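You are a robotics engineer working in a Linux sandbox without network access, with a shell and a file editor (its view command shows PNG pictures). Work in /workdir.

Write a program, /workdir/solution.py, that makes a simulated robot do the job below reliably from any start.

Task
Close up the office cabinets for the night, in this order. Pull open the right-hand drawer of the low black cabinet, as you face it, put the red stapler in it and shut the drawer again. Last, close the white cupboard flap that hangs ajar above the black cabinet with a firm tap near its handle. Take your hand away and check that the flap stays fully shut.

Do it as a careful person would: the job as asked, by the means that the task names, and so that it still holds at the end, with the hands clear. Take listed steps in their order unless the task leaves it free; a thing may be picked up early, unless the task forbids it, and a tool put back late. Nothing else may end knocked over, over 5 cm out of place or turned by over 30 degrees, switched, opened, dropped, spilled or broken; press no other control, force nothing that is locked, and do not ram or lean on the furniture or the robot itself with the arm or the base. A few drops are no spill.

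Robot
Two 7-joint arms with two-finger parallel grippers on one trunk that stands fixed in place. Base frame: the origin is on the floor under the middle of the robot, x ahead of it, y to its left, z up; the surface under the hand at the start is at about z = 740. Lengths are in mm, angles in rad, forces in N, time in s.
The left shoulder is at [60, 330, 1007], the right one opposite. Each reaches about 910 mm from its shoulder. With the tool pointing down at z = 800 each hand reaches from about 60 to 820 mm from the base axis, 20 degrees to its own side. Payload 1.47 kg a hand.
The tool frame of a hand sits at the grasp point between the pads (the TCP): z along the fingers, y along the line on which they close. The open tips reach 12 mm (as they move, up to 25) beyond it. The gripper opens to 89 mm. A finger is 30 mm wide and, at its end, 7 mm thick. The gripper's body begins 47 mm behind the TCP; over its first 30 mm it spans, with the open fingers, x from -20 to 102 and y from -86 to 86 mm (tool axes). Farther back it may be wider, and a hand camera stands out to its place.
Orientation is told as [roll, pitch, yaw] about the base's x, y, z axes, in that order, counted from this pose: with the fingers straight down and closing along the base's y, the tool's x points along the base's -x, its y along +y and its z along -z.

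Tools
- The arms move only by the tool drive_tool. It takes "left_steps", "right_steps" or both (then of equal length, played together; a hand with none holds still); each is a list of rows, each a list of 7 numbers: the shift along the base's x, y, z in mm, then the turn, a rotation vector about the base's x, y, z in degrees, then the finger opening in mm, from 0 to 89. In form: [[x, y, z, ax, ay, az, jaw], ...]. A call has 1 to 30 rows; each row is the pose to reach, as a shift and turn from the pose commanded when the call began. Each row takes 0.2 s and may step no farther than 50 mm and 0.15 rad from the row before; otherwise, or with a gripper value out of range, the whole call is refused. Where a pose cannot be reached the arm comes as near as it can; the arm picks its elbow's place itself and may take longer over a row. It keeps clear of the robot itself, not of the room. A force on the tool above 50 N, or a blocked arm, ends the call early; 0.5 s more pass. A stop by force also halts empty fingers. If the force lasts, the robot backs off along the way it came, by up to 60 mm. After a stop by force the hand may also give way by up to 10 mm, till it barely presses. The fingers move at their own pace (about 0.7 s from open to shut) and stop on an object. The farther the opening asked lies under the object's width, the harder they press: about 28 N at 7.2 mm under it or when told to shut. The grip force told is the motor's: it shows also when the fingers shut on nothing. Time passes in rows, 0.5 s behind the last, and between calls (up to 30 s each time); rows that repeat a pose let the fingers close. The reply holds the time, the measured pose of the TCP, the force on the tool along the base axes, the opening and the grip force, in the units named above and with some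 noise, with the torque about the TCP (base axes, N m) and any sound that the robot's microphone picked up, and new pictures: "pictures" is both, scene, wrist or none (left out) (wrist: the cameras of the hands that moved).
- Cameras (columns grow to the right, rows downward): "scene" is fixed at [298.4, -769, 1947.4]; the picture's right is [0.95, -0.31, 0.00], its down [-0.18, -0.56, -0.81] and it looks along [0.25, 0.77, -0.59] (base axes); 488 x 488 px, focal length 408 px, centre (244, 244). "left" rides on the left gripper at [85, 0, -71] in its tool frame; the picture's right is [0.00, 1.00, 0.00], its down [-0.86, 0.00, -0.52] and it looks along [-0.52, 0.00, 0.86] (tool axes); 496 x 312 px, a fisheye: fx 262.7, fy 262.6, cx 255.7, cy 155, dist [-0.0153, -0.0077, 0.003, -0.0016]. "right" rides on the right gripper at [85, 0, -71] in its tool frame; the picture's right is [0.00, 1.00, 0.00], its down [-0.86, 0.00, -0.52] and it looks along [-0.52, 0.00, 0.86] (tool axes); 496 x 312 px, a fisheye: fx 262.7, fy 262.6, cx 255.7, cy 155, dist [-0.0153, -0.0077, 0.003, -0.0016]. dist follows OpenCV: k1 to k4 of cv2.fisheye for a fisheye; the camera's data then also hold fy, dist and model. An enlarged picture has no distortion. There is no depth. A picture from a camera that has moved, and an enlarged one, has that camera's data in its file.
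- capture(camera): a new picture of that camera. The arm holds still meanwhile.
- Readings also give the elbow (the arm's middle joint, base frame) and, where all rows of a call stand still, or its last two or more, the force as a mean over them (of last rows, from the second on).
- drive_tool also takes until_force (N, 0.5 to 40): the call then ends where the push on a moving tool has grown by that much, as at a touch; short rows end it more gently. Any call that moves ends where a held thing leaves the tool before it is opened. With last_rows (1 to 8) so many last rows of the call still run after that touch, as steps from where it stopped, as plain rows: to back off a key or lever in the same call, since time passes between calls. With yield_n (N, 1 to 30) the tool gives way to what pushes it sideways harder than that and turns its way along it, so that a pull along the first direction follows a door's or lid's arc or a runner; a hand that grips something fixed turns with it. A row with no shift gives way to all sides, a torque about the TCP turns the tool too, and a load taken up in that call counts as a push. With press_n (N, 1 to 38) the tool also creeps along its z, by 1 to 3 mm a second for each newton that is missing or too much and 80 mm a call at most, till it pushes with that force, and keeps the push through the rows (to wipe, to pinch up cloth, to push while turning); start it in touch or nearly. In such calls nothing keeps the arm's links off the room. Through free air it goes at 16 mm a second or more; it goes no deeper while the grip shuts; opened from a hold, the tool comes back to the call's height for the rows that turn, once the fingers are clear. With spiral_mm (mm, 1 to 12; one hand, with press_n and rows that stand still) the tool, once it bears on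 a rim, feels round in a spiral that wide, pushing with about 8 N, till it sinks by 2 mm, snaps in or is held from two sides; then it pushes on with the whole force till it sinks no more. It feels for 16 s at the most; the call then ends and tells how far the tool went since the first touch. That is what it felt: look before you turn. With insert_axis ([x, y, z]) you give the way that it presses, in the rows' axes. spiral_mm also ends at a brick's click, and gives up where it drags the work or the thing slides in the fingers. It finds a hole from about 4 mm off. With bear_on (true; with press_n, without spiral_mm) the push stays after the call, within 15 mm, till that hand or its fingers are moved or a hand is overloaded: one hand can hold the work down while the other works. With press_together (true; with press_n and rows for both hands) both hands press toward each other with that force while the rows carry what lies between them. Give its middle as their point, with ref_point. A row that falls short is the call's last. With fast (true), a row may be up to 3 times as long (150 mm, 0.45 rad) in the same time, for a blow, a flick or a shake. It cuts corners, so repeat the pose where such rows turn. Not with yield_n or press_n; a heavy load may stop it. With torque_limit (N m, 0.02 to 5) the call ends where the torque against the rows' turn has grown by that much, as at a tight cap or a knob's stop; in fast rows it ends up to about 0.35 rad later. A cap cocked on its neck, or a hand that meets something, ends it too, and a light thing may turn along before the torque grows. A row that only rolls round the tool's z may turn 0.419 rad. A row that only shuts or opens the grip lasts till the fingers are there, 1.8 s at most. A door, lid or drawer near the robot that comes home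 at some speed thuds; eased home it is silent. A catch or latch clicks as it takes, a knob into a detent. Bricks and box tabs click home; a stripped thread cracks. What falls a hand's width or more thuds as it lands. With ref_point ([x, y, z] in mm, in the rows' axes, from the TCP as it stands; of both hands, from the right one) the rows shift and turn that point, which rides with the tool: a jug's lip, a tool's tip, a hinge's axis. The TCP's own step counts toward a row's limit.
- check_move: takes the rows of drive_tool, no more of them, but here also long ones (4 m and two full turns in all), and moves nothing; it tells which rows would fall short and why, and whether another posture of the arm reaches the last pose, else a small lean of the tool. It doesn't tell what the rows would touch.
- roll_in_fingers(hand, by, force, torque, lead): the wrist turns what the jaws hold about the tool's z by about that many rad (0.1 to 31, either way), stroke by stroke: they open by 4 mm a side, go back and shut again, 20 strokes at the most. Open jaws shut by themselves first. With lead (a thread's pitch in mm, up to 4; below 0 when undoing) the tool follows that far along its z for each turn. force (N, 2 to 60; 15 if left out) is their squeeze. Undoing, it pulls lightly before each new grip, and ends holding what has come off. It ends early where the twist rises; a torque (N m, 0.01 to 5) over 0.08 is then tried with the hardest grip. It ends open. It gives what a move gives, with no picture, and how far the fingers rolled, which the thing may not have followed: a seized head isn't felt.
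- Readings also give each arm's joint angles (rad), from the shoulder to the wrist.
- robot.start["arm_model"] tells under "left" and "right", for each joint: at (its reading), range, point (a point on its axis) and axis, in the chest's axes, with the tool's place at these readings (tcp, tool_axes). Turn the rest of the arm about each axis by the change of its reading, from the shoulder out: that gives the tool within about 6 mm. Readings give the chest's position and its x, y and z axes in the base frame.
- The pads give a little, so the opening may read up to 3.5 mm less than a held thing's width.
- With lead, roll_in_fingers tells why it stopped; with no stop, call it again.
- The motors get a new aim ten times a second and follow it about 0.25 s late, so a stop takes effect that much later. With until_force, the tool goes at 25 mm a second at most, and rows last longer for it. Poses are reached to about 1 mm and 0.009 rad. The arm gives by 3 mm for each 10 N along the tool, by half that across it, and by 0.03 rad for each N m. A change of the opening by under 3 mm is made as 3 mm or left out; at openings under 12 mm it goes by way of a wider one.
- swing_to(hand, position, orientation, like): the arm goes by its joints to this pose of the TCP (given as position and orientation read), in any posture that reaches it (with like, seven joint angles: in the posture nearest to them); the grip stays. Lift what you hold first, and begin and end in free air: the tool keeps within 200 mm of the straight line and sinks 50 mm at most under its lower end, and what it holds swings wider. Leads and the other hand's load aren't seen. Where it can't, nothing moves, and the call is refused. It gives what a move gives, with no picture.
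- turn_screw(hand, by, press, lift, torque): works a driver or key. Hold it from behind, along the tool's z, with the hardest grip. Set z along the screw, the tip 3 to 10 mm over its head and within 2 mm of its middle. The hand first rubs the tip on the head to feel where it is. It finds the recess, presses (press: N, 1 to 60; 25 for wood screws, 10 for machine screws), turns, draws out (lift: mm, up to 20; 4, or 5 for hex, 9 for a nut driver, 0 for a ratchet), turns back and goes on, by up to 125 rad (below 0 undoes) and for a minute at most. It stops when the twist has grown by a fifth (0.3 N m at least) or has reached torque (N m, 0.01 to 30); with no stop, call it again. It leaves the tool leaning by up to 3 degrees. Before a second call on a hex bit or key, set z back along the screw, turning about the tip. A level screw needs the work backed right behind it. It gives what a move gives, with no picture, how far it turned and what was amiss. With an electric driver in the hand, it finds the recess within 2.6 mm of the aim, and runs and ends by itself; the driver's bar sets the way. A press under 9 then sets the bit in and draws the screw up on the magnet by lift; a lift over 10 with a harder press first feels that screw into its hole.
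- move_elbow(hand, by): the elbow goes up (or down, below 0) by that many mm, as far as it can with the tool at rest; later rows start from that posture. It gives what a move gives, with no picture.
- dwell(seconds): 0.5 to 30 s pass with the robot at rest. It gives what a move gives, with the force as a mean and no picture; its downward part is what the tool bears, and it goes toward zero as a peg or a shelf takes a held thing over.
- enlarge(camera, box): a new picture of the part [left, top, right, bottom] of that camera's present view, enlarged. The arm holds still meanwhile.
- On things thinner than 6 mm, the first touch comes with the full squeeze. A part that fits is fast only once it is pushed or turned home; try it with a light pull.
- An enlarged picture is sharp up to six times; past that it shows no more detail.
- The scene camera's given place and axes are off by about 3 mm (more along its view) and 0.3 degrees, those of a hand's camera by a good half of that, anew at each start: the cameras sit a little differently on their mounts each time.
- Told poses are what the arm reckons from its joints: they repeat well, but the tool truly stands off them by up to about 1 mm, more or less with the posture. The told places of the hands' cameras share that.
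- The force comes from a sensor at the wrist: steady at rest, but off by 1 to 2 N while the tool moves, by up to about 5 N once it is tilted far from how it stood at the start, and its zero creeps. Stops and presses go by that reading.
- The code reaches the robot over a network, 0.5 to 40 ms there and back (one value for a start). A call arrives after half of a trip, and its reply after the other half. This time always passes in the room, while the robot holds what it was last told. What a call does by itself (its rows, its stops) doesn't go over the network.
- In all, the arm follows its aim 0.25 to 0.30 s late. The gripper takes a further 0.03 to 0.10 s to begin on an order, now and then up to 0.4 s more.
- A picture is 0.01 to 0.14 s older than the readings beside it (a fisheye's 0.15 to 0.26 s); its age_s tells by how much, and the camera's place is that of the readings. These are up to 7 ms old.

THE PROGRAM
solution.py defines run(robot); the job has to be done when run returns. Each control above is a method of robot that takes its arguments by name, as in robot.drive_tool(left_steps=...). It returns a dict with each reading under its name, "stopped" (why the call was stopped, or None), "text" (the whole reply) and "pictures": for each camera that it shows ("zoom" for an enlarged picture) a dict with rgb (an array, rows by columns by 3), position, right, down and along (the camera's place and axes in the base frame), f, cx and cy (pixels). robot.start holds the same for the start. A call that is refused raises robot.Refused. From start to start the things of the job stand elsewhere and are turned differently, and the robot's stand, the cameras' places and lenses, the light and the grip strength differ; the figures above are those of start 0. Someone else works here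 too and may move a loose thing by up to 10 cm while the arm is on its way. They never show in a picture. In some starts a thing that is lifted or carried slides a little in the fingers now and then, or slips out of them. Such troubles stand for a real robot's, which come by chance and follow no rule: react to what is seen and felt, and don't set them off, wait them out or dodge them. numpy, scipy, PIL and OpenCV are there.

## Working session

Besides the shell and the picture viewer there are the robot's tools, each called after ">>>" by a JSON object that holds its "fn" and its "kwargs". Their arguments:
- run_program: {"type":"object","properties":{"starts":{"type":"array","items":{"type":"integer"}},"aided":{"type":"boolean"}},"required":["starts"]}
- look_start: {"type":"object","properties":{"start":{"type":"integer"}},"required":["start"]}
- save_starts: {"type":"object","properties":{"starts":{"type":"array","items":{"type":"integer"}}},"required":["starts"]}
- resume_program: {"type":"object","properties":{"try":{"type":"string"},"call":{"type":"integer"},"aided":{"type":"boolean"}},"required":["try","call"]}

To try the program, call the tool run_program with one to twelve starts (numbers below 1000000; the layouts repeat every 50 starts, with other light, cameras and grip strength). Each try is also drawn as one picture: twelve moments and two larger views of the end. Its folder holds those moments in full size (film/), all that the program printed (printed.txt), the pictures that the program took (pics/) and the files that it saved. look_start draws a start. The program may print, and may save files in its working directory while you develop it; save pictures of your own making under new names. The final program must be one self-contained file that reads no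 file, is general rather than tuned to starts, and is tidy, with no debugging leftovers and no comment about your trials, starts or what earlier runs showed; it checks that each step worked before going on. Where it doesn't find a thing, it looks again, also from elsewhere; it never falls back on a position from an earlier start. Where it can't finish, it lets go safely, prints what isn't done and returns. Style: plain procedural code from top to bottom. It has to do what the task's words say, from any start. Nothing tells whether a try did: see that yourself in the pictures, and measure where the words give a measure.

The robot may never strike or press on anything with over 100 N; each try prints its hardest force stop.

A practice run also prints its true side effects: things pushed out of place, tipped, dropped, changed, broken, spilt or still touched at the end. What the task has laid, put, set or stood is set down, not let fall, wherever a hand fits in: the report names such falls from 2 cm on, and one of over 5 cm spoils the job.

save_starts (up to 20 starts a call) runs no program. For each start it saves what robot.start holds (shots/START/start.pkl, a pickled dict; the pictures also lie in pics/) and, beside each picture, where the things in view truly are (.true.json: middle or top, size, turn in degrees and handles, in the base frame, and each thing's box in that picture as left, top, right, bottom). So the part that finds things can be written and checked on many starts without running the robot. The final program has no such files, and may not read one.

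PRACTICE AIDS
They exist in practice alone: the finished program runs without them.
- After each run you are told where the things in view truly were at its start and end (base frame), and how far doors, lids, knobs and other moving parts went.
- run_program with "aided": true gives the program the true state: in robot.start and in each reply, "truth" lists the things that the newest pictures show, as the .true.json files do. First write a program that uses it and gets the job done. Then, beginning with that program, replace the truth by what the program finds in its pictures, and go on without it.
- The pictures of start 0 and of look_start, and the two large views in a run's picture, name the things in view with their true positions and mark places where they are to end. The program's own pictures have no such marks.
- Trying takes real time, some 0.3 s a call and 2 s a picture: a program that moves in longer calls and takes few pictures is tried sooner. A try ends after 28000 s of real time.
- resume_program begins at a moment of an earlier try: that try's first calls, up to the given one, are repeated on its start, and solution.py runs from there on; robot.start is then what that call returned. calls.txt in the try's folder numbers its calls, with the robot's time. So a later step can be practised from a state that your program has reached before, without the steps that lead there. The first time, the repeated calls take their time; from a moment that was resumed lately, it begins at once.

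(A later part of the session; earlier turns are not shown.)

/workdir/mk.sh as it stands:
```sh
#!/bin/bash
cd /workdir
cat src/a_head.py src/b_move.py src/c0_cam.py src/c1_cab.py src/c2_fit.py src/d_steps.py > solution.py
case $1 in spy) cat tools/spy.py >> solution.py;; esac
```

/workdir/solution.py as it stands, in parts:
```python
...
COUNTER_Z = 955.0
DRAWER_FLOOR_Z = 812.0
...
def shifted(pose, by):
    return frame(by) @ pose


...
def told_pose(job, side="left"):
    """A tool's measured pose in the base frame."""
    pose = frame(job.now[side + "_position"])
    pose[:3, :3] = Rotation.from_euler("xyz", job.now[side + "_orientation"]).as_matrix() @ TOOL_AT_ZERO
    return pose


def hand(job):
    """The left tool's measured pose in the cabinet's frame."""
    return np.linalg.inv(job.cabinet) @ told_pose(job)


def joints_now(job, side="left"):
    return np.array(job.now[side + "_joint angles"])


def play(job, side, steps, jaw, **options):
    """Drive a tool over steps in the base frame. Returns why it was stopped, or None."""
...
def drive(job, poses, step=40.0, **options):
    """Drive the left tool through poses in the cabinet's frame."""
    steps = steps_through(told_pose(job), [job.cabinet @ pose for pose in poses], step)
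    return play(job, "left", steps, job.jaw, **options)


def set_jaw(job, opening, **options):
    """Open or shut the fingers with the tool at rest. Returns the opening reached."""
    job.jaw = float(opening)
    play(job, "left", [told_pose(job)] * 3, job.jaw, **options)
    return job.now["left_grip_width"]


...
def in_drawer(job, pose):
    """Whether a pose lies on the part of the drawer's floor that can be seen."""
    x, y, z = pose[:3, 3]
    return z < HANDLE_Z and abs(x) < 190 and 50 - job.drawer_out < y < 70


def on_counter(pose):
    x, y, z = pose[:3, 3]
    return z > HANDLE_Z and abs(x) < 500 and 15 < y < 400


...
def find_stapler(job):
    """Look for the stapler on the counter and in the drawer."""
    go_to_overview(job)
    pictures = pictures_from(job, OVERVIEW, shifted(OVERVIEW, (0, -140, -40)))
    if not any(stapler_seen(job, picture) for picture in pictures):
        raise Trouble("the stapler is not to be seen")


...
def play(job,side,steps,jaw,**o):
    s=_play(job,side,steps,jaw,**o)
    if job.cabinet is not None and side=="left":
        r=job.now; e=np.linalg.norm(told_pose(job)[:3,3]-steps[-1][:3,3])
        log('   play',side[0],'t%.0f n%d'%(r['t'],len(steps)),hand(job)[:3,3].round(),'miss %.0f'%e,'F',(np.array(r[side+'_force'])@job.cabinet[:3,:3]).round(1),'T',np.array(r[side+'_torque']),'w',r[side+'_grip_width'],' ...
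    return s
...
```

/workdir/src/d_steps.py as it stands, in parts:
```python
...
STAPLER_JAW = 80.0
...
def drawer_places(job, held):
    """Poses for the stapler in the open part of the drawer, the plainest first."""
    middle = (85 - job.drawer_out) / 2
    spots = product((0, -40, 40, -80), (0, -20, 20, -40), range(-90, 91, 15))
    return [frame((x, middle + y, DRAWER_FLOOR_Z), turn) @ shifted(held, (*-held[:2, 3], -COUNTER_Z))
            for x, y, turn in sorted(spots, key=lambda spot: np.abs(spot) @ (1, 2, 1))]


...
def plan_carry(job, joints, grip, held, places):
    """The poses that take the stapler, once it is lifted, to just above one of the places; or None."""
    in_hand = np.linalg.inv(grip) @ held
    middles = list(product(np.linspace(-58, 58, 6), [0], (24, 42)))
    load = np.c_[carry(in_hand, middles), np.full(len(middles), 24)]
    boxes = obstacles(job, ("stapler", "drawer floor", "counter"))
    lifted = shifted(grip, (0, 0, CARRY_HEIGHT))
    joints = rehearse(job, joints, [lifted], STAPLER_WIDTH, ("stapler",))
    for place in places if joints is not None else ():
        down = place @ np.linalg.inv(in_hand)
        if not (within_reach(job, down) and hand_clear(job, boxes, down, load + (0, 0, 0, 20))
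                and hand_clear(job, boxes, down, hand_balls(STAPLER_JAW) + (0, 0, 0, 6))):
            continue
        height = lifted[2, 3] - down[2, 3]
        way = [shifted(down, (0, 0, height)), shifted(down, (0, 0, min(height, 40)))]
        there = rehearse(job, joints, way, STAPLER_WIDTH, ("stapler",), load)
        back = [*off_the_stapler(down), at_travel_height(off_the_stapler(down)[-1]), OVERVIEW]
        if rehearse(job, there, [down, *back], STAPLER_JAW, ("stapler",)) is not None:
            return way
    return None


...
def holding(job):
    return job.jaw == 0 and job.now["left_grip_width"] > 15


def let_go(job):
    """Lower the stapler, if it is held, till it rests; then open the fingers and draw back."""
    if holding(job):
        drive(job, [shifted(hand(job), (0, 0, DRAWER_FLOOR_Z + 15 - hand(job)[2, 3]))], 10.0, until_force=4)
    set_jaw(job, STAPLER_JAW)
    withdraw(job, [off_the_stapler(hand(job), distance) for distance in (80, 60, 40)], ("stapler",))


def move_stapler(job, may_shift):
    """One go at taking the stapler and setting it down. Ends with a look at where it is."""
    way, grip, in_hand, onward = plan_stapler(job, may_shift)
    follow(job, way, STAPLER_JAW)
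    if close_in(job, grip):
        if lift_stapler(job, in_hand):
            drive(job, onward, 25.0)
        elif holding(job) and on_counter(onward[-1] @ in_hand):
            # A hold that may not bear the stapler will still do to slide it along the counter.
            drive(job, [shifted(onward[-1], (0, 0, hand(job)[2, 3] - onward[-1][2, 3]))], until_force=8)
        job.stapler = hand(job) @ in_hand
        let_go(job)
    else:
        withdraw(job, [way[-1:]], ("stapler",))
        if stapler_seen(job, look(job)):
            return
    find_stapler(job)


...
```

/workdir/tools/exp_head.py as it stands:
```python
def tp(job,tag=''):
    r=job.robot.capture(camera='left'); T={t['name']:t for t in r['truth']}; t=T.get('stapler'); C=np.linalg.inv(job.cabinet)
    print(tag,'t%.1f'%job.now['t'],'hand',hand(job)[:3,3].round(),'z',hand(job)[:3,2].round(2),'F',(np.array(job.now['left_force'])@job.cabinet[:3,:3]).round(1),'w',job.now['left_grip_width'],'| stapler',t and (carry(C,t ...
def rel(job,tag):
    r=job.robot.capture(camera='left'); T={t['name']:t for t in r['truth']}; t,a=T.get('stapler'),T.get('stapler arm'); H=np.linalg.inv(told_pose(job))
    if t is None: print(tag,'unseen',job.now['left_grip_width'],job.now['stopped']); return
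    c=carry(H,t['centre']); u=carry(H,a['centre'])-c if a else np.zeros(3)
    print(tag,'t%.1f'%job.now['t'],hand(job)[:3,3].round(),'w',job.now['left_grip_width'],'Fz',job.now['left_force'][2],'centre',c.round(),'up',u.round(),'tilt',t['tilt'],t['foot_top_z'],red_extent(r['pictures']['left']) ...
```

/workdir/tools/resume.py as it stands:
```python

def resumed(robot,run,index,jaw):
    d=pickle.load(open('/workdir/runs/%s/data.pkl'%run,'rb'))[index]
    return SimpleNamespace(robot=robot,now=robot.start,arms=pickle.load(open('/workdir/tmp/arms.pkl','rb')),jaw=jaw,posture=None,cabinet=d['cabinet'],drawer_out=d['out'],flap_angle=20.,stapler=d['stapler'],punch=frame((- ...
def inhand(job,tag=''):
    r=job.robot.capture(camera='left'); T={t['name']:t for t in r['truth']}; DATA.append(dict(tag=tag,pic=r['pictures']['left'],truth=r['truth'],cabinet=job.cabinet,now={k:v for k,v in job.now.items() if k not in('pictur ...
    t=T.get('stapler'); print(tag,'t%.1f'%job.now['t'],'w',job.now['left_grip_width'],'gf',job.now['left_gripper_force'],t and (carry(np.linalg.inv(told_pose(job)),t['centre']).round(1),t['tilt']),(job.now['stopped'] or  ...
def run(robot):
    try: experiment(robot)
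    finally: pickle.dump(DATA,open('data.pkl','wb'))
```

```bash
cd /workdir && cp -r src tmp/src_bak4 && python3 - <<'EOF'
p='src/d_steps.py'
s=open(p).read()
def rep(a,b):
    global s
    assert s.count(a)==1,a
    s=s.replace(a,b)
rep('"""The poses that take the stapler, once it is lifted, to just above one of the places; or None."""',
    '"""The poses that take the stapler, once it is lifted, down to one of the places; or None."""')
rep("min(height, 40)))]","min(height, 70)))]")
rep("""STAPLER_JAW, ("stapler",)) is not None:
            return way
""","""STAPLER_JAW, ("stapler",)) is not None:
            return [*way, down]
""")
rep('''def let_go(job):
    """Lower the stapler, if it is held, till it rests; then open the fingers and draw back."""
    if holding(job):
        drive(job, [shifted(hand(job), (0, 0, DRAWER_FLOOR_Z + 15 - hand(job)[2, 3]))], 10.0, until_force=4)
    set_jaw(job, STAPLER_JAW)
''','''def lower_stapler(job):
    """Lower the stapler, if it is held, till it touches."""
    if holding(job):
        drive(job, [shifted(hand(job), (0, 0, DRAWER_FLOOR_Z + 15 - hand(job)[2, 3]))], 10.0, until_force=4)


def carry_stapler(job, way):
    """Carry the stapler and set it down. If it touches early, it hangs askew and is pressed level."""
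    drive(job, way[:-1], 25.0)
    lower_stapler(job)
    if holding(job) and way[-1][2, 3] + 20 < hand(job)[2, 3] < COUNTER_Z:
        play(job, "left", [told_pose(job)] * 30, job.jaw, press_n=20, yield_n=1, insert_axis=[0, 0, -1])


def let_go(job):
    set_jaw(job, STAPLER_JAW)
''')
rep('''            drive(job, onward, 25.0)
        elif holding(job) and on_counter(onward[-1] @ in_hand):
            # A hold that may not bear the stapler will still do to slide it along the counter.
            drive(job, [shifted(onward[-1], (0, 0, hand(job)[2, 3] - onward[-1][2, 3]))], until_force=8)
        job.stapler''','''            carry_stapler(job, onward)
        else:
            # A hold that may not bear the stapler will still do to slide it along the counter.
            if holding(job) and on_counter(onward[-1] @ in_hand):
                drive(job, [shifted(onward[-1], (0, 0, hand(job)[2, 3] - onward[-1][2, 3]))], until_force=8)
            lower_stapler(job)
        job.stapler''')
rep('''                    let_go(job)
                    go_to_overview''','''                    lower_stapler(job)
                    let_go(job)
                    go_to_overview''')
open(p,'w').write(s)
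EOF
./mk.sh spy && cat tools/resume.py tools/exp_head.py >> solution.py && cat >> solution.py <<'EOF'
def experiment(robot):
    job=resumed(robot,'035_start19',17,0.)
    job.posture=None
    here=hand(job)
    in_hand=np.linalg.inv(here)@job.stapler
    grip=shifted(here,(0,0,-12)); held=shifted(job.stapler,(0,0,0)); held[2,3]=955
    way=plan_carry(job,joints_now(job),grip,held,drawer_places(job,held))
    print([w[:3,3].round() for w in way])
    tp(job,'before')
    carry_stapler(job,way); tp(job,'carried')
    job.stapler=hand(job)@np.linalg.inv(grip)@held
    let_go(job); tp(job,'let go')
    find_stapler(job); tp(job,'found'); print(in_drawer(job,job.stapler))
EOF
cat runs/042_start19/printed.txt
```

```text
press12 t115.3 hand [  15. -101.  900.] z [ 0.46  0.21 -0.86] F [ 1.3  0.4 11.6] w 35.6 | stapler (array([ 24., -83., 872.]), 44, [808.0, 936.0]) [194  90 307 289]  
   T [-0.04  0.1   0.  ]
press12 t118.9 hand [  20. -100.  898.] z [ 0.42  0.2  -0.88] F [ 2.1  0.2 11.2] w 35.6 | stapler (array([ 27., -83., 869.]), 41, [808.0, 931.0]) [195  88 306 292]  
   T [-0.07  0.07  0.01]
press20 t122.5 hand [ 35. -93. 865.] z [ 0.39  0.18 -0.9 ] F [1.6 0.8 4. ] w 35.6 | stapler (array([ 32., -81., 839.]), 25, [810.0, 868.0]) [203  63 303 311]  
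   T [-0.05  0.15 -0.01]
press20 t126.1 hand [ 36. -92. 858.] z [ 0.4   0.18 -0.9 ] F [-0.3 -0.  19.7] w 35.6 | stapler (array([ 31., -81., 834.]), 24, [812.0, 856.0]) [208  62 301 311]  
   T [ 0.06  0.   -0.01]
```

>>> {"fn": "resume_program", "kwargs": {"try": "035_start19", "call": 72, "aided": true}}

```text
start 19: the program ran to its end; ended at 128 s after 14 calls; force stops 0; side effects: none; picture: runs/043_start19/film.png
truly, at the start (base frame, mm): right base drawer middle [864.0, 174.0, 841.0], slid to 0.0 (shut 0.0, open 374.0); stapler middle [844.0, 88.0, 971.0], turned -108.0 degrees; right cupboard flap middle [687.0, 285.0, 1580.0], turned to 20.0 degrees (shut 0.0, open 85.0); price list middle [544.0, 375.0, 959.0], turned 39.0 degrees; colour meter middle [442.0, -397.0, 855.0], turned -105.0 degrees; service log middle [283.0, 636.0, 961.0], turned 45.0 degrees; hole punch lever middle [710.0, 252.0, 1013.0], turned to -0.0 degrees (shut 0.0, open 16.0)
truly, at the end (base frame, mm): right base drawer middle [654.0, -36.0, 841.0], slid to 296.9 (shut 0.0, open 374.0); stapler middle [660.0, -52.0, 828.0], turned 160.0 degrees; inside of the right base drawer top [699.0, 9.0, 812.0], turned -45.0 degrees; right cupboard flap middle [687.0, 285.0, 1580.0], turned to 20.0 degrees (shut 0.0, open 85.0); hole punch lever middle [710.0, 252.0, 1013.0], turned to -0.0 degrees (shut 0.0, open 16.0); stapler arm middle [659.0, -52.0, 853.0], turned to -0.0 degrees (shut 0.0, open 9.0); hole punch middle [714.0, 262.0, 974.0], turned -25.0 degrees; sealed deionised water bottle middle [962.0, 0.0, 1110.0], turned -75.0 degrees; price list middle [544.0, 375.0, 959.0], turned 39.0 degrees; mains cable spool middle [417.0, -785.0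, 925.0], turned -135.0 degrees; sealed deionised water bottle middle [1011.0, -66.0, 1110.0], turned -65.0 degrees
truly, parts that move: right base drawer slides from 0 (shut) to 374 (open) mm: 0 at the start, 0 to 296.9 on the way, 296.9 at the end; right cupboard flap turns from 0 (shut) to 85 (open) degrees: 20 at the start, 20 to 20 on the way, 20 at the end; hole punch lever turns from 0 (shut) to 16 (open) degrees: -0 at the start, -0 to -0 on the way, -0 at the end; stapler arm turns from 0 (shut) to 9 (open) degrees: -0 at the start, -0 to 9 on the way, -0 at the end; right base door turns from 0 (shut) to 100 (open) degrees: 0 at the start, 0 to 0 on the way, 0 at the end
[array([  -1., -105., 1000.]), array([  -1., -105.,  915.]), array([  -1., -105.,  845.])]
before t107.3 hand [  21.   75. 1000.] z [ 0.42  0.2  -0.89] F [-0.3 -0.6 -1.4] w 37.6 | stapler (array([ 20.,  74., 983.]), 0, [967.0, 999.0]) [203  57 311 311]  ['taken']
carried t118.3 hand [ 17. -95. 854.] z [ 0.43  0.21 -0.88] F [-1.6 -0.2 17.6] w 35.6 | stapler (array([ 15., -97., 828.]), 0, [812.0, 844.0]) [214  77 299 311]  ['heard: thud']
let go t123.9 hand [ -18. -111.  947.] z [ 0.44  0.21 -0.87] F [-0.8 -0.4  1.1] w 79.6 | stapler (array([ 15., -97., 828.]), 0, [812.0, 844.0]) [232  56 282 239]  
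found t127.9 hand [ -90. -100. 1190.] z [ 0.61  0.61 -0.5 ] F [-0.3 -0.1  1.9] w 88.8 | stapler (array([ 15., -97., 828.]), 0, [812.0, 844.0]) [276 192 315 271]  
True
```

```bash
cd /workdir && ./mk.sh spy && cat tools/resume.py tools/exp_head.py >> solution.py && cat >> solution.py <<'EOF'
def experiment(robot):
    job=resumed(robot,'035_start19',17,0.)
    job.posture=None
    here=hand(job)
    grip=shifted(here,(0,0,-12)); held=shifted(job.stapler,(0,0,0)); held[2,3]=955
    way=plan_carry(job,joints_now(job),grip,held,drawer_places(job,held))
    drive(job, way[:-1], 25.0); tp(job,'down')
    lower_stapler(job); tp(job,'touch')
    drive(job,[shifted(hand(job),(0,0,way[-1][2,3]+20-hand(job)[2,3]))],3.0,yield_n=1,until_force=25); tp(job,'yield')
    lower_stapler(job); tp(job,'touch')
    job.stapler=hand(job)@np.linalg.inv(grip)@held
    let_go(job); tp(job,'let go')
EOF
cat runs/043_start19/trace.txt | cut -c1-330
```

```text
   play l t110 n12 [  -1. -105.  914.] miss 1 F [-0.6 -0.8 -1.6] T [ 0.03 -0.08  0.03] w 35.6 q [ 0.7  0.5 -0.2  1.7 -0.1  0.5  0.3]   
   play l t112 n9 [  -1. -105.  908.] miss 81 F [-0.5 -0.4 -0.9] T [ 0.01 -0.07  0.  ] w 35.6 q [ 0.7  0.5 -0.2  1.7 -0.1  0.5  0.3] {'until_force': 4} stopped in row 2 (left hand): the force on the tool changed by as much as was asked; the commanded p 
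   play l t118 n30 [ 17. -95. 854.] miss 57 F [-1.6 -0.2 17.6] T [-0.02 -0.17  0.01] w 35.6 q [ 0.7  0.7 -0.2  1.6 -0.1  0.4  0.3] {'press_n': 20, 'yield_n': 1, 'insert_axis': [0, 0, -1]}  ['heard: thud']
   play l t121 n3 [ 17. -95. 855.] miss 1 F [-0.4 -0.6  1.1] T [ 0.03 -0.02  0.02] w 79.6 q [ 0.7  0.7 -0.2  1.6 -0.1  0.4  0.3]   
   play l t123 n4 [ -23. -113.  928.] miss 20 F [-0.7 -0.6  1.1] T [-0.01 -0.08  0.  ] w 79.6 q [ 0.8  0.4 -0.2  1.8 -0.1  0.5  0.3]   
   play l t124 n1 [ -18. -111.  947.] miss 1 F [-0.8 -0.4  1.1] T [-0.01 -0.05 -0.01] w 79.6 q [ 0.8  0.4 -0.2  1.8 -0.1  0.5  0.4]   
   play l t126 n7 [ -90. -100. 1191.] miss 1 F [-0.4 -0.6  2.2] T [0.01 0.2  0.01] w 88.8 q [ 1.1 -0.1 -0.4  1.9 -1.1  0.7  1.3]   
   play l t127 n1 [ -90. -100. 1190.] miss 1 F [-0.5 -0.2  2. ] T [-0.01  0.2  -0.05] w 88.8 q [ 1.1 -0.1 -0.4  1.9 -1.1  0.7  1.3]   
stapler_seen #0 True [ 15. -96. 812.] h-154 r0 TRUE stapler [ 15. -97. 812.] h-155 r0 tilt 0; handle [  -0. -296.  858.] out 296.9; flap 20.0
find_stapler #0  ('[ 15. -96. 812.] h-154 r0', 'punch', '[-168.  164.  955.] h20 r0') TRUE stapler [ 15. -97. 812.] h-155 r0 tilt 0; handle [  -0. -296.  858.] out 296.9; flap 20.0
```

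>>> {"fn": "resume_program", "kwargs": {"try": "035_start19", "call": 72, "aided": true}}

```text
start 19: the program ran to its end; ended at 121 s after 11 calls; force stops 0; side effects: none; picture: runs/044_start19/film.png
truly, at the start (base frame, mm): right base drawer middle [864.0, 174.0, 841.0], slid to 0.0 (shut 0.0, open 374.0); stapler middle [844.0, 88.0, 971.0], turned -108.0 degrees; right cupboard flap middle [687.0, 285.0, 1580.0], turned to 20.0 degrees (shut 0.0, open 85.0); price list middle [544.0, 375.0, 959.0], turned 39.0 degrees; colour meter middle [442.0, -397.0, 855.0], turned -105.0 degrees; service log middle [283.0, 636.0, 961.0], turned 45.0 degrees; hole punch lever middle [710.0, 252.0, 1013.0], turned to -0.0 degrees (shut 0.0, open 16.0)
truly, at the end (base frame, mm): right base drawer middle [653.0, -37.0, 841.0], slid to 297.9 (shut 0.0, open 374.0); stapler middle [676.0, -35.0, 828.0], turned 162.0 degrees; inside of the right base drawer top [699.0, 9.0, 812.0], turned -45.0 degrees; right cupboard flap middle [687.0, 285.0, 1580.0], turned to 20.0 degrees (shut 0.0, open 85.0); stapler arm middle [675.0, -35.0, 853.0], turned to -0.0 degrees (shut 0.0, open 9.0); pencil middle [855.0, 10.0, 816.0], turned 38.0 degrees; hole punch lever middle [710.0, 252.0, 1013.0], turned to -0.0 degrees (shut 0.0, open 16.0); hole punch middle [714.0, 262.0, 974.0], turned -25.0 degrees; sealed deionised water bottle middle [962.0, 0.0, 1110.0], turned -75.0 degrees; sealed deionised water bottle middle [1011.0, -66.0, 1110.0], turned -65.0 degrees; colour meter middle [442.0, -397.0, 855.0], turned -105.0 degrees; price list middle [544.0, 375.0, 959.0], turned 39.0 degrees; mains cable spool middle [417.0, -785.0, 925.0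], turned -135.0 degrees
truly, parts that move: right base drawer slides from 0 (shut) to 374 (open) mm: 0 at the start, 0 to 297.9 on the way, 297.9 at the end; right cupboard flap turns from 0 (shut) to 85 (open) degrees: 20 at the start, 20 to 20 on the way, 20 at the end; hole punch lever turns from 0 (shut) to 16 (open) degrees: -0 at the start, -0 to -0 on the way, -0 at the end; stapler arm turns from 0 (shut) to 9 (open) degrees: -0 at the start, -0 to 0.9 on the way, -0 at the end; right base door turns from 0 (shut) to 100 (open) degrees: 0 at the start, 0 to 0 on the way, 0 at the end
down t110.5 hand [   0. -105.  915.] z [ 0.42  0.2  -0.88] F [-0.4 -0.3  0.5] w 36.4 | stapler (array([  9., -86., 876.]), 50, [807.0, 945.0]) [204 114 304 269]  
touch t111.6 hand [   0. -105.  914.] z [ 0.42  0.2  -0.89] F [-0.9 -0.8 -0.5] w 36.4 | stapler (array([  8., -85., 875.]), 49, [807.0, 943.0]) [206 111 305 272] stopped in row 2 (left hand): the force on the tool changed by as much 
yield t115.6 hand [ 29. -88. 886.] z [ 0.45  0.22 -0.87] F [ 7.2  3.5 12.6] w 36.0 | stapler (array([ 29., -74., 850.]), 29, [809.0, 891.0]) [209  74 298 311]  
touch t117.0 hand [ 24. -92. 868.] z [ 0.44  0.21 -0.87] F [-0.5 -0.1  0.8] w 36.0 | stapler (array([ 18., -81., 835.]), 26, [811.0, 858.0]) [213  72 296 311] stopped in row 2 (left hand): the force on the tool changed by as much 
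let go t120.8 hand [ -10. -108.  959.] z [ 0.43  0.21 -0.88] F [-0.2 -0.4  1.2] w 80.0 | stapler (array([ 14., -74., 828.]), 0, [812.0, 844.0]) [206  58 255 230]
```

```bash
cd /workdir && python3 - <<'EOF'
p='src/d_steps.py'
s=open(p).read()
def rep(a,b):
    global s
    assert s.count(a)==1,a
    s=s.replace(a,b)
rep("min(height, 70)))]","min(height, 80)))]")
rep('''    """Carry the stapler and set it down. If it touches early, it hangs askew and is pressed level."""
    drive(job, way[:-1], 25.0)
    lower_stapler(job)
    if holding(job) and way[-1][2, 3] + 20 < hand(job)[2, 3] < COUNTER_Z:
        play(job, "left", [told_pose(job)] * 30, job.jaw, press_n=20, yield_n=1, insert_axis=[0, 0, -1])
''','''    """Carry the stapler and set it down. If it touches early, it hangs askew and is laid over first."""
    drive(job, way[:-1], 25.0)
    lower_stapler(job)
    height, nearly_down = hand(job)[2, 3], way[-1][2, 3] + 20
    if holding(job) and nearly_down < height < COUNTER_Z:
        drive(job, [shifted(hand(job), (0, 0, nearly_down - height))], 3.0, yield_n=1, until_force=25)
        lower_stapler(job)
''')
open(p,'w').write(s)
EOF
./mk.sh spy && cat tools/resume.py tools/exp_head.py >> solution.py && cat >> solution.py <<'EOF'
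def experiment(robot):
    job=resumed(robot,'035_start19',17,0.)
    job.posture=None
    here=hand(job)
    grip=shifted(here,(0,0,-12)); held=shifted(job.stapler,(0,0,0)); held[2,3]=955
    way=plan_carry(job,joints_now(job),grip,held,drawer_places(job,held))
    carry_stapler(job,way); tp(job,'carried')
    job.stapler=hand(job)@np.linalg.inv(grip)@held
    let_go(job); tp(job,'let go')
    find_stapler(job); tp(job,'found'); print(in_drawer(job,job.stapler))
EOF

```

```text
(no output)
```

>>> {"fn": "resume_program", "kwargs": {"try": "035_start19", "call": 72, "aided": true}}

```text
start 19: the program ran to its end; ended at 125 s after 13 calls; force stops 0; side effects: none; picture: runs/045_start19/film.png
truly, at the start (base frame, mm): right base drawer middle [864.0, 174.0, 841.0], slid to 0.0 (shut 0.0, open 374.0); stapler middle [844.0, 88.0, 971.0], turned -108.0 degrees; right cupboard flap middle [687.0, 285.0, 1580.0], turned to 20.0 degrees (shut 0.0, open 85.0); price list middle [544.0, 375.0, 959.0], turned 39.0 degrees; colour meter middle [442.0, -397.0, 855.0], turned -105.0 degrees; service log middle [283.0, 636.0, 961.0], turned 45.0 degrees; hole punch lever middle [710.0, 252.0, 1013.0], turned to -0.0 degrees (shut 0.0, open 16.0)
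truly, at the end (base frame, mm): right base drawer middle [653.0, -37.0, 841.0], slid to 298.4 (shut 0.0, open 374.0); stapler middle [676.0, -33.0, 828.0], turned 165.0 degrees; inside of the right base drawer top [698.0, 8.0, 812.0], turned -45.0 degrees; right cupboard flap middle [687.0, 285.0, 1580.0], turned to 20.0 degrees (shut 0.0, open 85.0); hole punch lever middle [710.0, 252.0, 1013.0], turned to -0.0 degrees (shut 0.0, open 16.0); stapler arm middle [675.0, -33.0, 853.0], turned to -0.0 degrees (shut 0.0, open 9.0); hole punch middle [714.0, 262.0, 974.0], turned -25.0 degrees; sealed deionised water bottle middle [962.0, 0.0, 1110.0], turned -75.0 degrees; price list middle [544.0, 375.0, 959.0], turned 39.0 degrees; mains cable spool middle [417.0, -785.0, 925.0], turned -135.0 degrees; sealed deionised water bottle middle [1011.0, -66.0, 1110.0], turned -65.0 degrees
truly, parts that move: right base drawer slides from 0 (shut) to 374 (open) mm: 0 at the start, 0 to 298.4 on the way, 298.4 at the end; right cupboard flap turns from 0 (shut) to 85 (open) degrees: 20 at the start, 20 to 20 on the way, 20 at the end; hole punch lever turns from 0 (shut) to 16 (open) degrees: -0 at the start, -0 to -0 on the way, -0 at the end; stapler arm turns from 0 (shut) to 9 (open) degrees: -0 at the start, -0 to 0.7 on the way, -0 at the end; right base door turns from 0 (shut) to 100 (open) degrees: 0 at the start, 0 to 0 on the way, 0 at the end
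carried t116.8 hand [ 22. -93. 866.] z [ 0.63  0.34 -0.7 ] F [-0.6 -0.6  1.6] w 36.0 | stapler (array([ 18., -79., 835.]), 28, [812.0, 858.0]) [216  80 295 311] stopped in row 2 (left hand): the force on the tool changed by as much 
let go t120.7 hand [ -29. -120.  944.] z [ 0.63  0.34 -0.7 ] F [-0.1 -0.5  1.6] w 80.0 | stapler (array([ 13., -72., 828.]), 0, [812.0, 844.0]) [204  73 256 247]  
found t124.5 hand [ -90. -100. 1190.] z [ 0.61  0.62 -0.5 ] F [-0.4 -0.4  2. ] w 88.8 | stapler (array([ 13., -72., 828.]), 0, [812.0, 844.0]) [267 184 302 263]  
True
```

```bash
cd /workdir && ./mk.sh && awk 'length>115{print FILENAME": "FNR}' solution.py; python3 -m pyflakes solution.py 2>&1 | head; python3 - <<'EOF'
import ast,re
s=open('/workdir/solution.py').read()
t=ast.parse(s)
names=[n.name for n in t.body if isinstance(n,(ast.FunctionDef,ast.ClassDef))]+[x.id for n in t.body if isinstance(n,ast.Assign) for x in n.targets if isinstance(x,ast.Name)]
for n in t.body:
    if isinstance(n,(ast.Import,ast.ImportFrom)): names+=[a.asname or a.name for a in n.names]
print([n for n in names if len(re.findall(r'\b'+n+r'\b',s))<2])
EOF
wc -l solution.py; time OMP_NUM_THREADS=1 timeout 550 python3 tools/fake.py known 2>&1 | tail -n 35 | cut -c1-160
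```

```text
python3.13: No module named pyflakes
[]
1091 solution.py
known 30 of 30 max time 6 grips [ 0 15 15]
real	0m26.532s
user	0m49.407s
sys	0m0.134s
```

>>> {"fn": "run_program", "kwargs": {"starts": [119,157,139,134,131,114]}}

```text
start 119: the program ran to its end; ended at 152 s after 85 calls; force stops 0; side effects: none; picture: runs/046_start119/film.png
truly, at the start (base frame, mm): right base drawer middle [864.0, 174.0, 841.0], slid to 0.0 (shut 0.0, open 374.0); stapler middle [844.0, 88.0, 971.0], turned -108.0 degrees; right cupboard flap middle [687.0, 285.0, 1580.0], turned to 20.0 degrees (shut 0.0, open 85.0); price list middle [544.0, 375.0, 959.0], turned 39.0 degrees; colour meter middle [442.0, -397.0, 855.0], turned -105.0 degrees; service log middle [283.0, 636.0, 961.0], turned 45.0 degrees; hole punch lever middle [710.0, 252.0, 1013.0], turned to -0.0 degrees (shut 0.0, open 16.0)
truly, at the end (base frame, mm): right base drawer middle [864.0, 174.0, 841.0], slid to -0.0 (shut 0.0, open 374.0); right cupboard flap middle [737.0, 336.0, 1571.0], turned to -0.0 degrees (shut 0.0, open 85.0); mains cable spool middle [417.0, -785.0, 925.0], turned -135.0 degrees
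truly, parts that move: right base drawer slides from 0 (shut) to 374 (open) mm: 0 at the start, 0 to 297.9 on the way, -0 at the end; right cupboard flap turns from 0 (shut) to 85 (open) degrees: 20 at the start, -0 to 20 on the way, -0 at the end; hole punch lever turns from 0 (shut) to 16 (open) degrees: -0 at the start, -0 to -0 on the way, -0 at the end; stapler arm turns from 0 (shut) to 9 (open) degrees: -0 at the start, -0 to 3.9 on the way, -0 at the end; middle base drawer slides from 0 (shut) to 374 (open) mm: 0 at the start, 0 to 0 on the way, 0 at the end; right base door turns from 0 (shut) to 100 (open) degrees: 0 at the start, 0 to 0 on the way, 0 at the end
Done: the stapler is in the shut drawer, and the flap stays shut.

start 157: the program ran to its end; ended at 158 s after 92 calls; force stops 0; side effects: none; picture: runs/046_start157/film.png
truly, at the start (base frame, mm): right base drawer middle [899.0, 138.0, 841.0], slid to 0.0 (shut 0.0, open 374.0); stapler middle [851.0, 21.0, 971.0], turned 68.0 degrees; right cupboard flap middle [722.0, 250.0, 1580.0], turned to 20.0 degrees (shut 0.0, open 85.0); price list middle [580.0, 339.0, 959.0], turned 39.0 degrees; service log middle [318.0, 601.0, 961.0], turned 45.0 degrees; colour meter middle [477.0, -432.0, 855.0], turned -105.0 degrees
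truly, at the end (base frame, mm): right base drawer middle [899.0, 138.0, 841.0], slid to 0.0 (shut 0.0, open 374.0); right cupboard flap middle [773.0, 300.0, 1571.0], turned to 0.0 degrees (shut 0.0, open 85.0)
truly, parts that move: right base drawer slides from 0 (shut) to 374 (open) mm: 0 at the start, 0 to 295.8 on the way, 0 at the end; right cupboard flap turns from 0 (shut) to 85 (open) degrees: 20 at the start, 0 to 20 on the way, 0 at the end; stapler arm turns from 0 (shut) to 9 (open) degrees: -0 at the start, -0 to 0.3 on the way, -0 at the end; hole punch lever turns from 0 (shut) to 16 (open) degrees: -0 at the start, -0 to -0 on the way, -0 at the end; right base door turns from 0 (shut) to 100 (open) degrees: 0 at the start, 0 to 0 on the way, 0 at the end; middle base drawer slides from 0 (shut) to 374 (open) mm: 0 at the start, 0 to 0 on the way, 0 at the end
Done: the stapler is in the shut drawer, and the flap stays shut.

start 139: the program ran to its end; ended at 153 s after 88 calls; force stops 0; side effects: none; picture: runs/046_start139/film.png
truly, at the start (base frame, mm): right base drawer middle [899.0, 138.0, 841.0], slid to 0.0 (shut 0.0, open 374.0); stapler middle [915.0, 81.0, 971.0], turned 151.0 degrees; right cupboard flap middle [722.0, 250.0, 1580.0], turned to 20.0 degrees (shut 0.0, open 85.0); price list middle [580.0, 339.0, 959.0], turned 39.0 degrees; service log middle [318.0, 601.0, 961.0], turned 45.0 degrees; colour meter middle [477.0, -432.0, 855.0], turned -105.0 degrees
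truly, at the end (base frame, mm): right base drawer middle [899.0, 138.0, 841.0], slid to 0.0 (shut 0.0, open 374.0); right cupboard flap middle [773.0, 300.0, 1571.0], turned to 0.0 degrees (shut 0.0, open 85.0)
truly, parts that move: right base drawer slides from 0 (shut) to 374 (open) mm: 0 at the start, 0 to 294.8 on the way, 0 at the end; right cupboard flap turns from 0 (shut) to 85 (open) degrees: 20 at the start, 0 to 20 on the way, 0 at the end; hole punch lever turns from 0 (shut) to 16 (open) degrees: -0 at the start, -0 to -0 on the way, -0 at the end; stapler arm turns from 0 (shut) to 9 (open) degrees: -0 at the start, -0 to 0.4 on the way, -0 at the end; middle base drawer slides from 0 (shut) to 374 (open) mm: 0 at the start, 0 to 0 on the way, 0 at the end; right base door turns from 0 (shut) to 100 (open) degrees: 0 at the start, 0 to 0 on the way, 0 at the end
Done: the stapler is in the shut drawer, and the flap stays shut.

start 134: the program ran to its end; ended at 171 s after 103 calls; force stops 1, the hardest at 50 N; side effects: none; picture: runs/046_start134/film.png
truly, at the start (base frame, mm): right base drawer middle [864.0, 174.0, 841.0], slid to 0.0 (shut 0.0, open 374.0); stapler middle [926.0, 144.0, 971.0], turned -120.0 degrees; right cupboard flap middle [687.0, 285.0, 1580.0], turned to 20.0 degrees (shut 0.0, open 85.0); price list middle [544.0, 375.0, 959.0], turned 39.0 degrees; colour meter middle [442.0, -397.0, 855.0], turned -105.0 degrees; service log middle [283.0, 636.0, 961.0], turned 45.0 degrees; hole punch lever middle [710.0, 252.0, 1013.0], turned to -0.0 degrees (shut 0.0, open 16.0)
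truly, at the end (base frame, mm): right base drawer middle [864.0, 174.0, 841.0], slid to -0.0 (shut 0.0, open 374.0); right cupboard flap middle [737.0, 336.0, 1571.0], turned to 0.0 degrees (shut 0.0, open 85.0); mains cable spool middle [417.0, -785.0, 925.0], turned -135.0 degrees
truly, parts that move: right base drawer slides from 0 (shut) to 374 (open) mm: 0 at the start, 0 to 297.1 on the way, -0 at the end; right cupboard flap turns from 0 (shut) to 85 (open) degrees: 20 at the start, -0 to 20 on the way, 0 at the end; hole punch lever turns from 0 (shut) to 16 (open) degrees: -0 at the start, -0 to -0 on the way, -0 at the end; stapler arm turns from 0 (shut) to 9 (open) degrees: -0 at the start, -0 to 3 on the way, -0 at the end; middle base drawer slides from 0 (shut) to 374 (open) mm: 0 at the start, 0 to 0 on the way, 0 at the end; right base door turns from 0 (shut) to 100 (open) degrees: 0 at the start, 0 to 0 on the way, 0 at the end
Done: the stapler is in the shut drawer, and the flap stays shut.

start 131: the program ran to its end; ended at 119 s after 64 calls; force stops 0; side effects: none; picture: runs/046_start131/film.png
truly, at the start (base frame, mm): right base drawer middle [438.0, 684.0, 841.0], slid to 0.0 (shut 0.0, open 374.0); stapler middle [457.0, 623.0, 971.0], turned 82.0 degrees; right cupboard flap middle [234.0, 638.0, 1580.0], turned to 20.0 degrees (shut 0.0, open 85.0); hole punch lever middle [274.0, 630.0, 1013.0], turned to -0.0 degrees (shut 0.0, open 16.0); stapler arm middle [457.0, 624.0, 996.0], turned to -0.0 degrees (shut 0.0, open 9.0); hole punch middle [270.0, 640.0, 974.0], turned 20.0 degrees; sealed deionised water bottle middle [630.0, 630.0, 1110.0], turned -30.0 degrees
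truly, at the end (base frame, mm): right base drawer middle [438.0, 684.0, 841.0], slid to -0.0 (shut 0.0, open 374.0); right cupboard flap middle [234.0, 709.0, 1571.0], turned to -0.0 degrees (shut 0.0, open 85.0)
truly, parts that move: right base drawer slides from 0 (shut) to 374 (open) mm: 0 at the start, 0 to 296.1 on the way, -0 at the end; right cupboard flap turns from 0 (shut) to 85 (open) degrees: 20 at the start, -0 to 20 on the way, -0 at the end; hole punch lever turns from 0 (shut) to 16 (open) degrees: -0 at the start, -0 to -0 on the way, -0 at the end; stapler arm turns from 0 (shut) to 9 (open) degrees: -0 at the start, -0 to -0 on the way, -0 at the end; middle base drawer slides from 0 (shut) to 374 (open) mm: 0 at the start, 0 to 0 on the way, 0 at the end; right base door turns from 0 (shut) to 100 (open) degrees: 0 at the start, 0 to 0 on the way, 0 at the end
Done: the stapler is in the shut drawer, and the flap stays shut.

start 114: the program ran to its end; ended at 151 s after 86 calls; force stops 0; side effects: none; picture: runs/046_start114/film.png
truly, at the start (base frame, mm): right base drawer middle [864.0, 174.0, 841.0], slid to 0.0 (shut 0.0, open 374.0); stapler middle [822.0, 82.0, 971.0], turned -69.0 degrees; right cupboard flap middle [687.0, 285.0, 1580.0], turned to 20.0 degrees (shut 0.0, open 85.0); price list middle [544.0, 375.0, 959.0], turned 39.0 degrees; colour meter middle [442.0, -397.0, 855.0], turned -105.0 degrees; service log middle [283.0, 636.0, 961.0], turned 45.0 degrees; hole punch lever middle [710.0, 252.0, 1013.0], turned to -0.0 degrees (shut 0.0, open 16.0)
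truly, at the end (base frame, mm): right base drawer middle [864.0, 174.0, 841.0], slid to 0.0 (shut 0.0, open 374.0); right cupboard flap middle [737.0, 336.0, 1571.0], turned to 0.0 degrees (shut 0.0, open 85.0); mains cable spool middle [417.0, -785.0, 925.0], turned -135.0 degrees
truly, parts that move: right base drawer slides from 0 (shut) to 374 (open) mm: 0 at the start, 0 to 296.5 on the way, 0 at the end; right cupboard flap turns from 0 (shut) to 85 (open) degrees: 20 at the start, 0 to 20 on the way, 0 at the end; hole punch lever turns from 0 (shut) to 16 (open) degrees: -0 at the start, -0 to -0 on the way, -0 at the end; stapler arm turns from 0 (shut) to 9 (open) degrees: -0 at the start, -0 to 0.2 on the way, -0 at the end; middle base drawer slides from 0 (shut) to 374 (open) mm: 0 at the start, 0 to 0 on the way, 0 at the end; right base door turns from 0 (shut) to 100 (open) degrees: 0 at the start, 0 to 0 on the way, 0 at the end
Done: the stapler is in the shut drawer, and the flap stays shut.
```

```bash
cd /workdir && cp solution.py tmp/solution_clean_v3.py && cat tools/ends.py; python3 tools/ends.py 046
```

```text
import sys,glob,json,os
import numpy as np
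from PIL import Image,ImageDraw
# last pictures of each run: the look into the drawer, and the last look at the flap
dirs=sorted(glob.glob('/workdir/runs/%s_start*'%sys.argv[1]))
W,H=372,234
out=Image.new('RGB',(W*4,H*((len(dirs)+1)//2)))
for i,d in enumerate(dirs):
    fs=sorted(glob.glob(d+'/pics/*_left.png'))
    zs=[json.load(open(f[:-3]+'json'))['position'][2] for f in fs]
    low=[f for f,z in zip(fs[1:],zs[1:]) if z<1400]
    def red(f):
        a=np.array(Image.open(f).convert('RGB')).astype(int)
        return ((a[...,0]-a[...,1])>0.3*(a.max(2)+12))[150:].sum()
    pick=low[-2]
    for j,f in enumerate((pick,fs[-1])):
        a=np.array(Image.open(f).convert('RGB').resize((W,H))).astype(float)
        im=Image.fromarray((255*(a/255)**0.65).astype('uint8'))
        ImageDraw.Draw(im).text((4,4),os.path.basename(d)+' '+os.path.basename(f),fill=(255,255,0))
        out.paste(im,(W*(2*(i%2)+j),H*(i//2)))
    print(os.path.basename(d),len(fs),[int(z) for z in zs])
out.save('/workdir/tmp/ends.png')
046_start114 19 [1299, 1299, 1298, 1298, 1193, 1145, 1111, 1111, 1124, 1298, 1184, 1128, 1088, 1088, 1100, 1298, 1298, 1574, 1574]
046_start119 19 [1299, 1298, 1298, 1298, 1157, 1106, 1071, 1071, 1084, 1298, 1176, 1120, 1078, 1078, 1089, 1298, 1298, 1573, 1573]
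046_start131 13 [1299, 1298, 1298, 1297, 1178, 1121, 1077, 1078, 1089, 1298, 1298, 1574, 1574]
046_start134 23 [1299, 1298, 1298, 1298, 1144, 1103, 1144, 1144, 1102, 1077, 1081, 1089, 1298, 1183, 1127, 1089, 1089, 1100, 1298, 1298, 1574, 1575, 1574]
046_start139 19 [1299, 1298, 1297, 1298, 1166, 1126, 1105, 1106, 1118, 1298, 1183, 1128, 1088, 1088, 1100, 1298, 1298, 1574, 1575]
046_start157 20 [1299, 1298, 1298, 1298, 1154, 1107, 1076, 1076, 1088, 1299, 1181, 1125, 1083, 1084, 1094, 1298, 1298, 1574, 1573, 1575]
```

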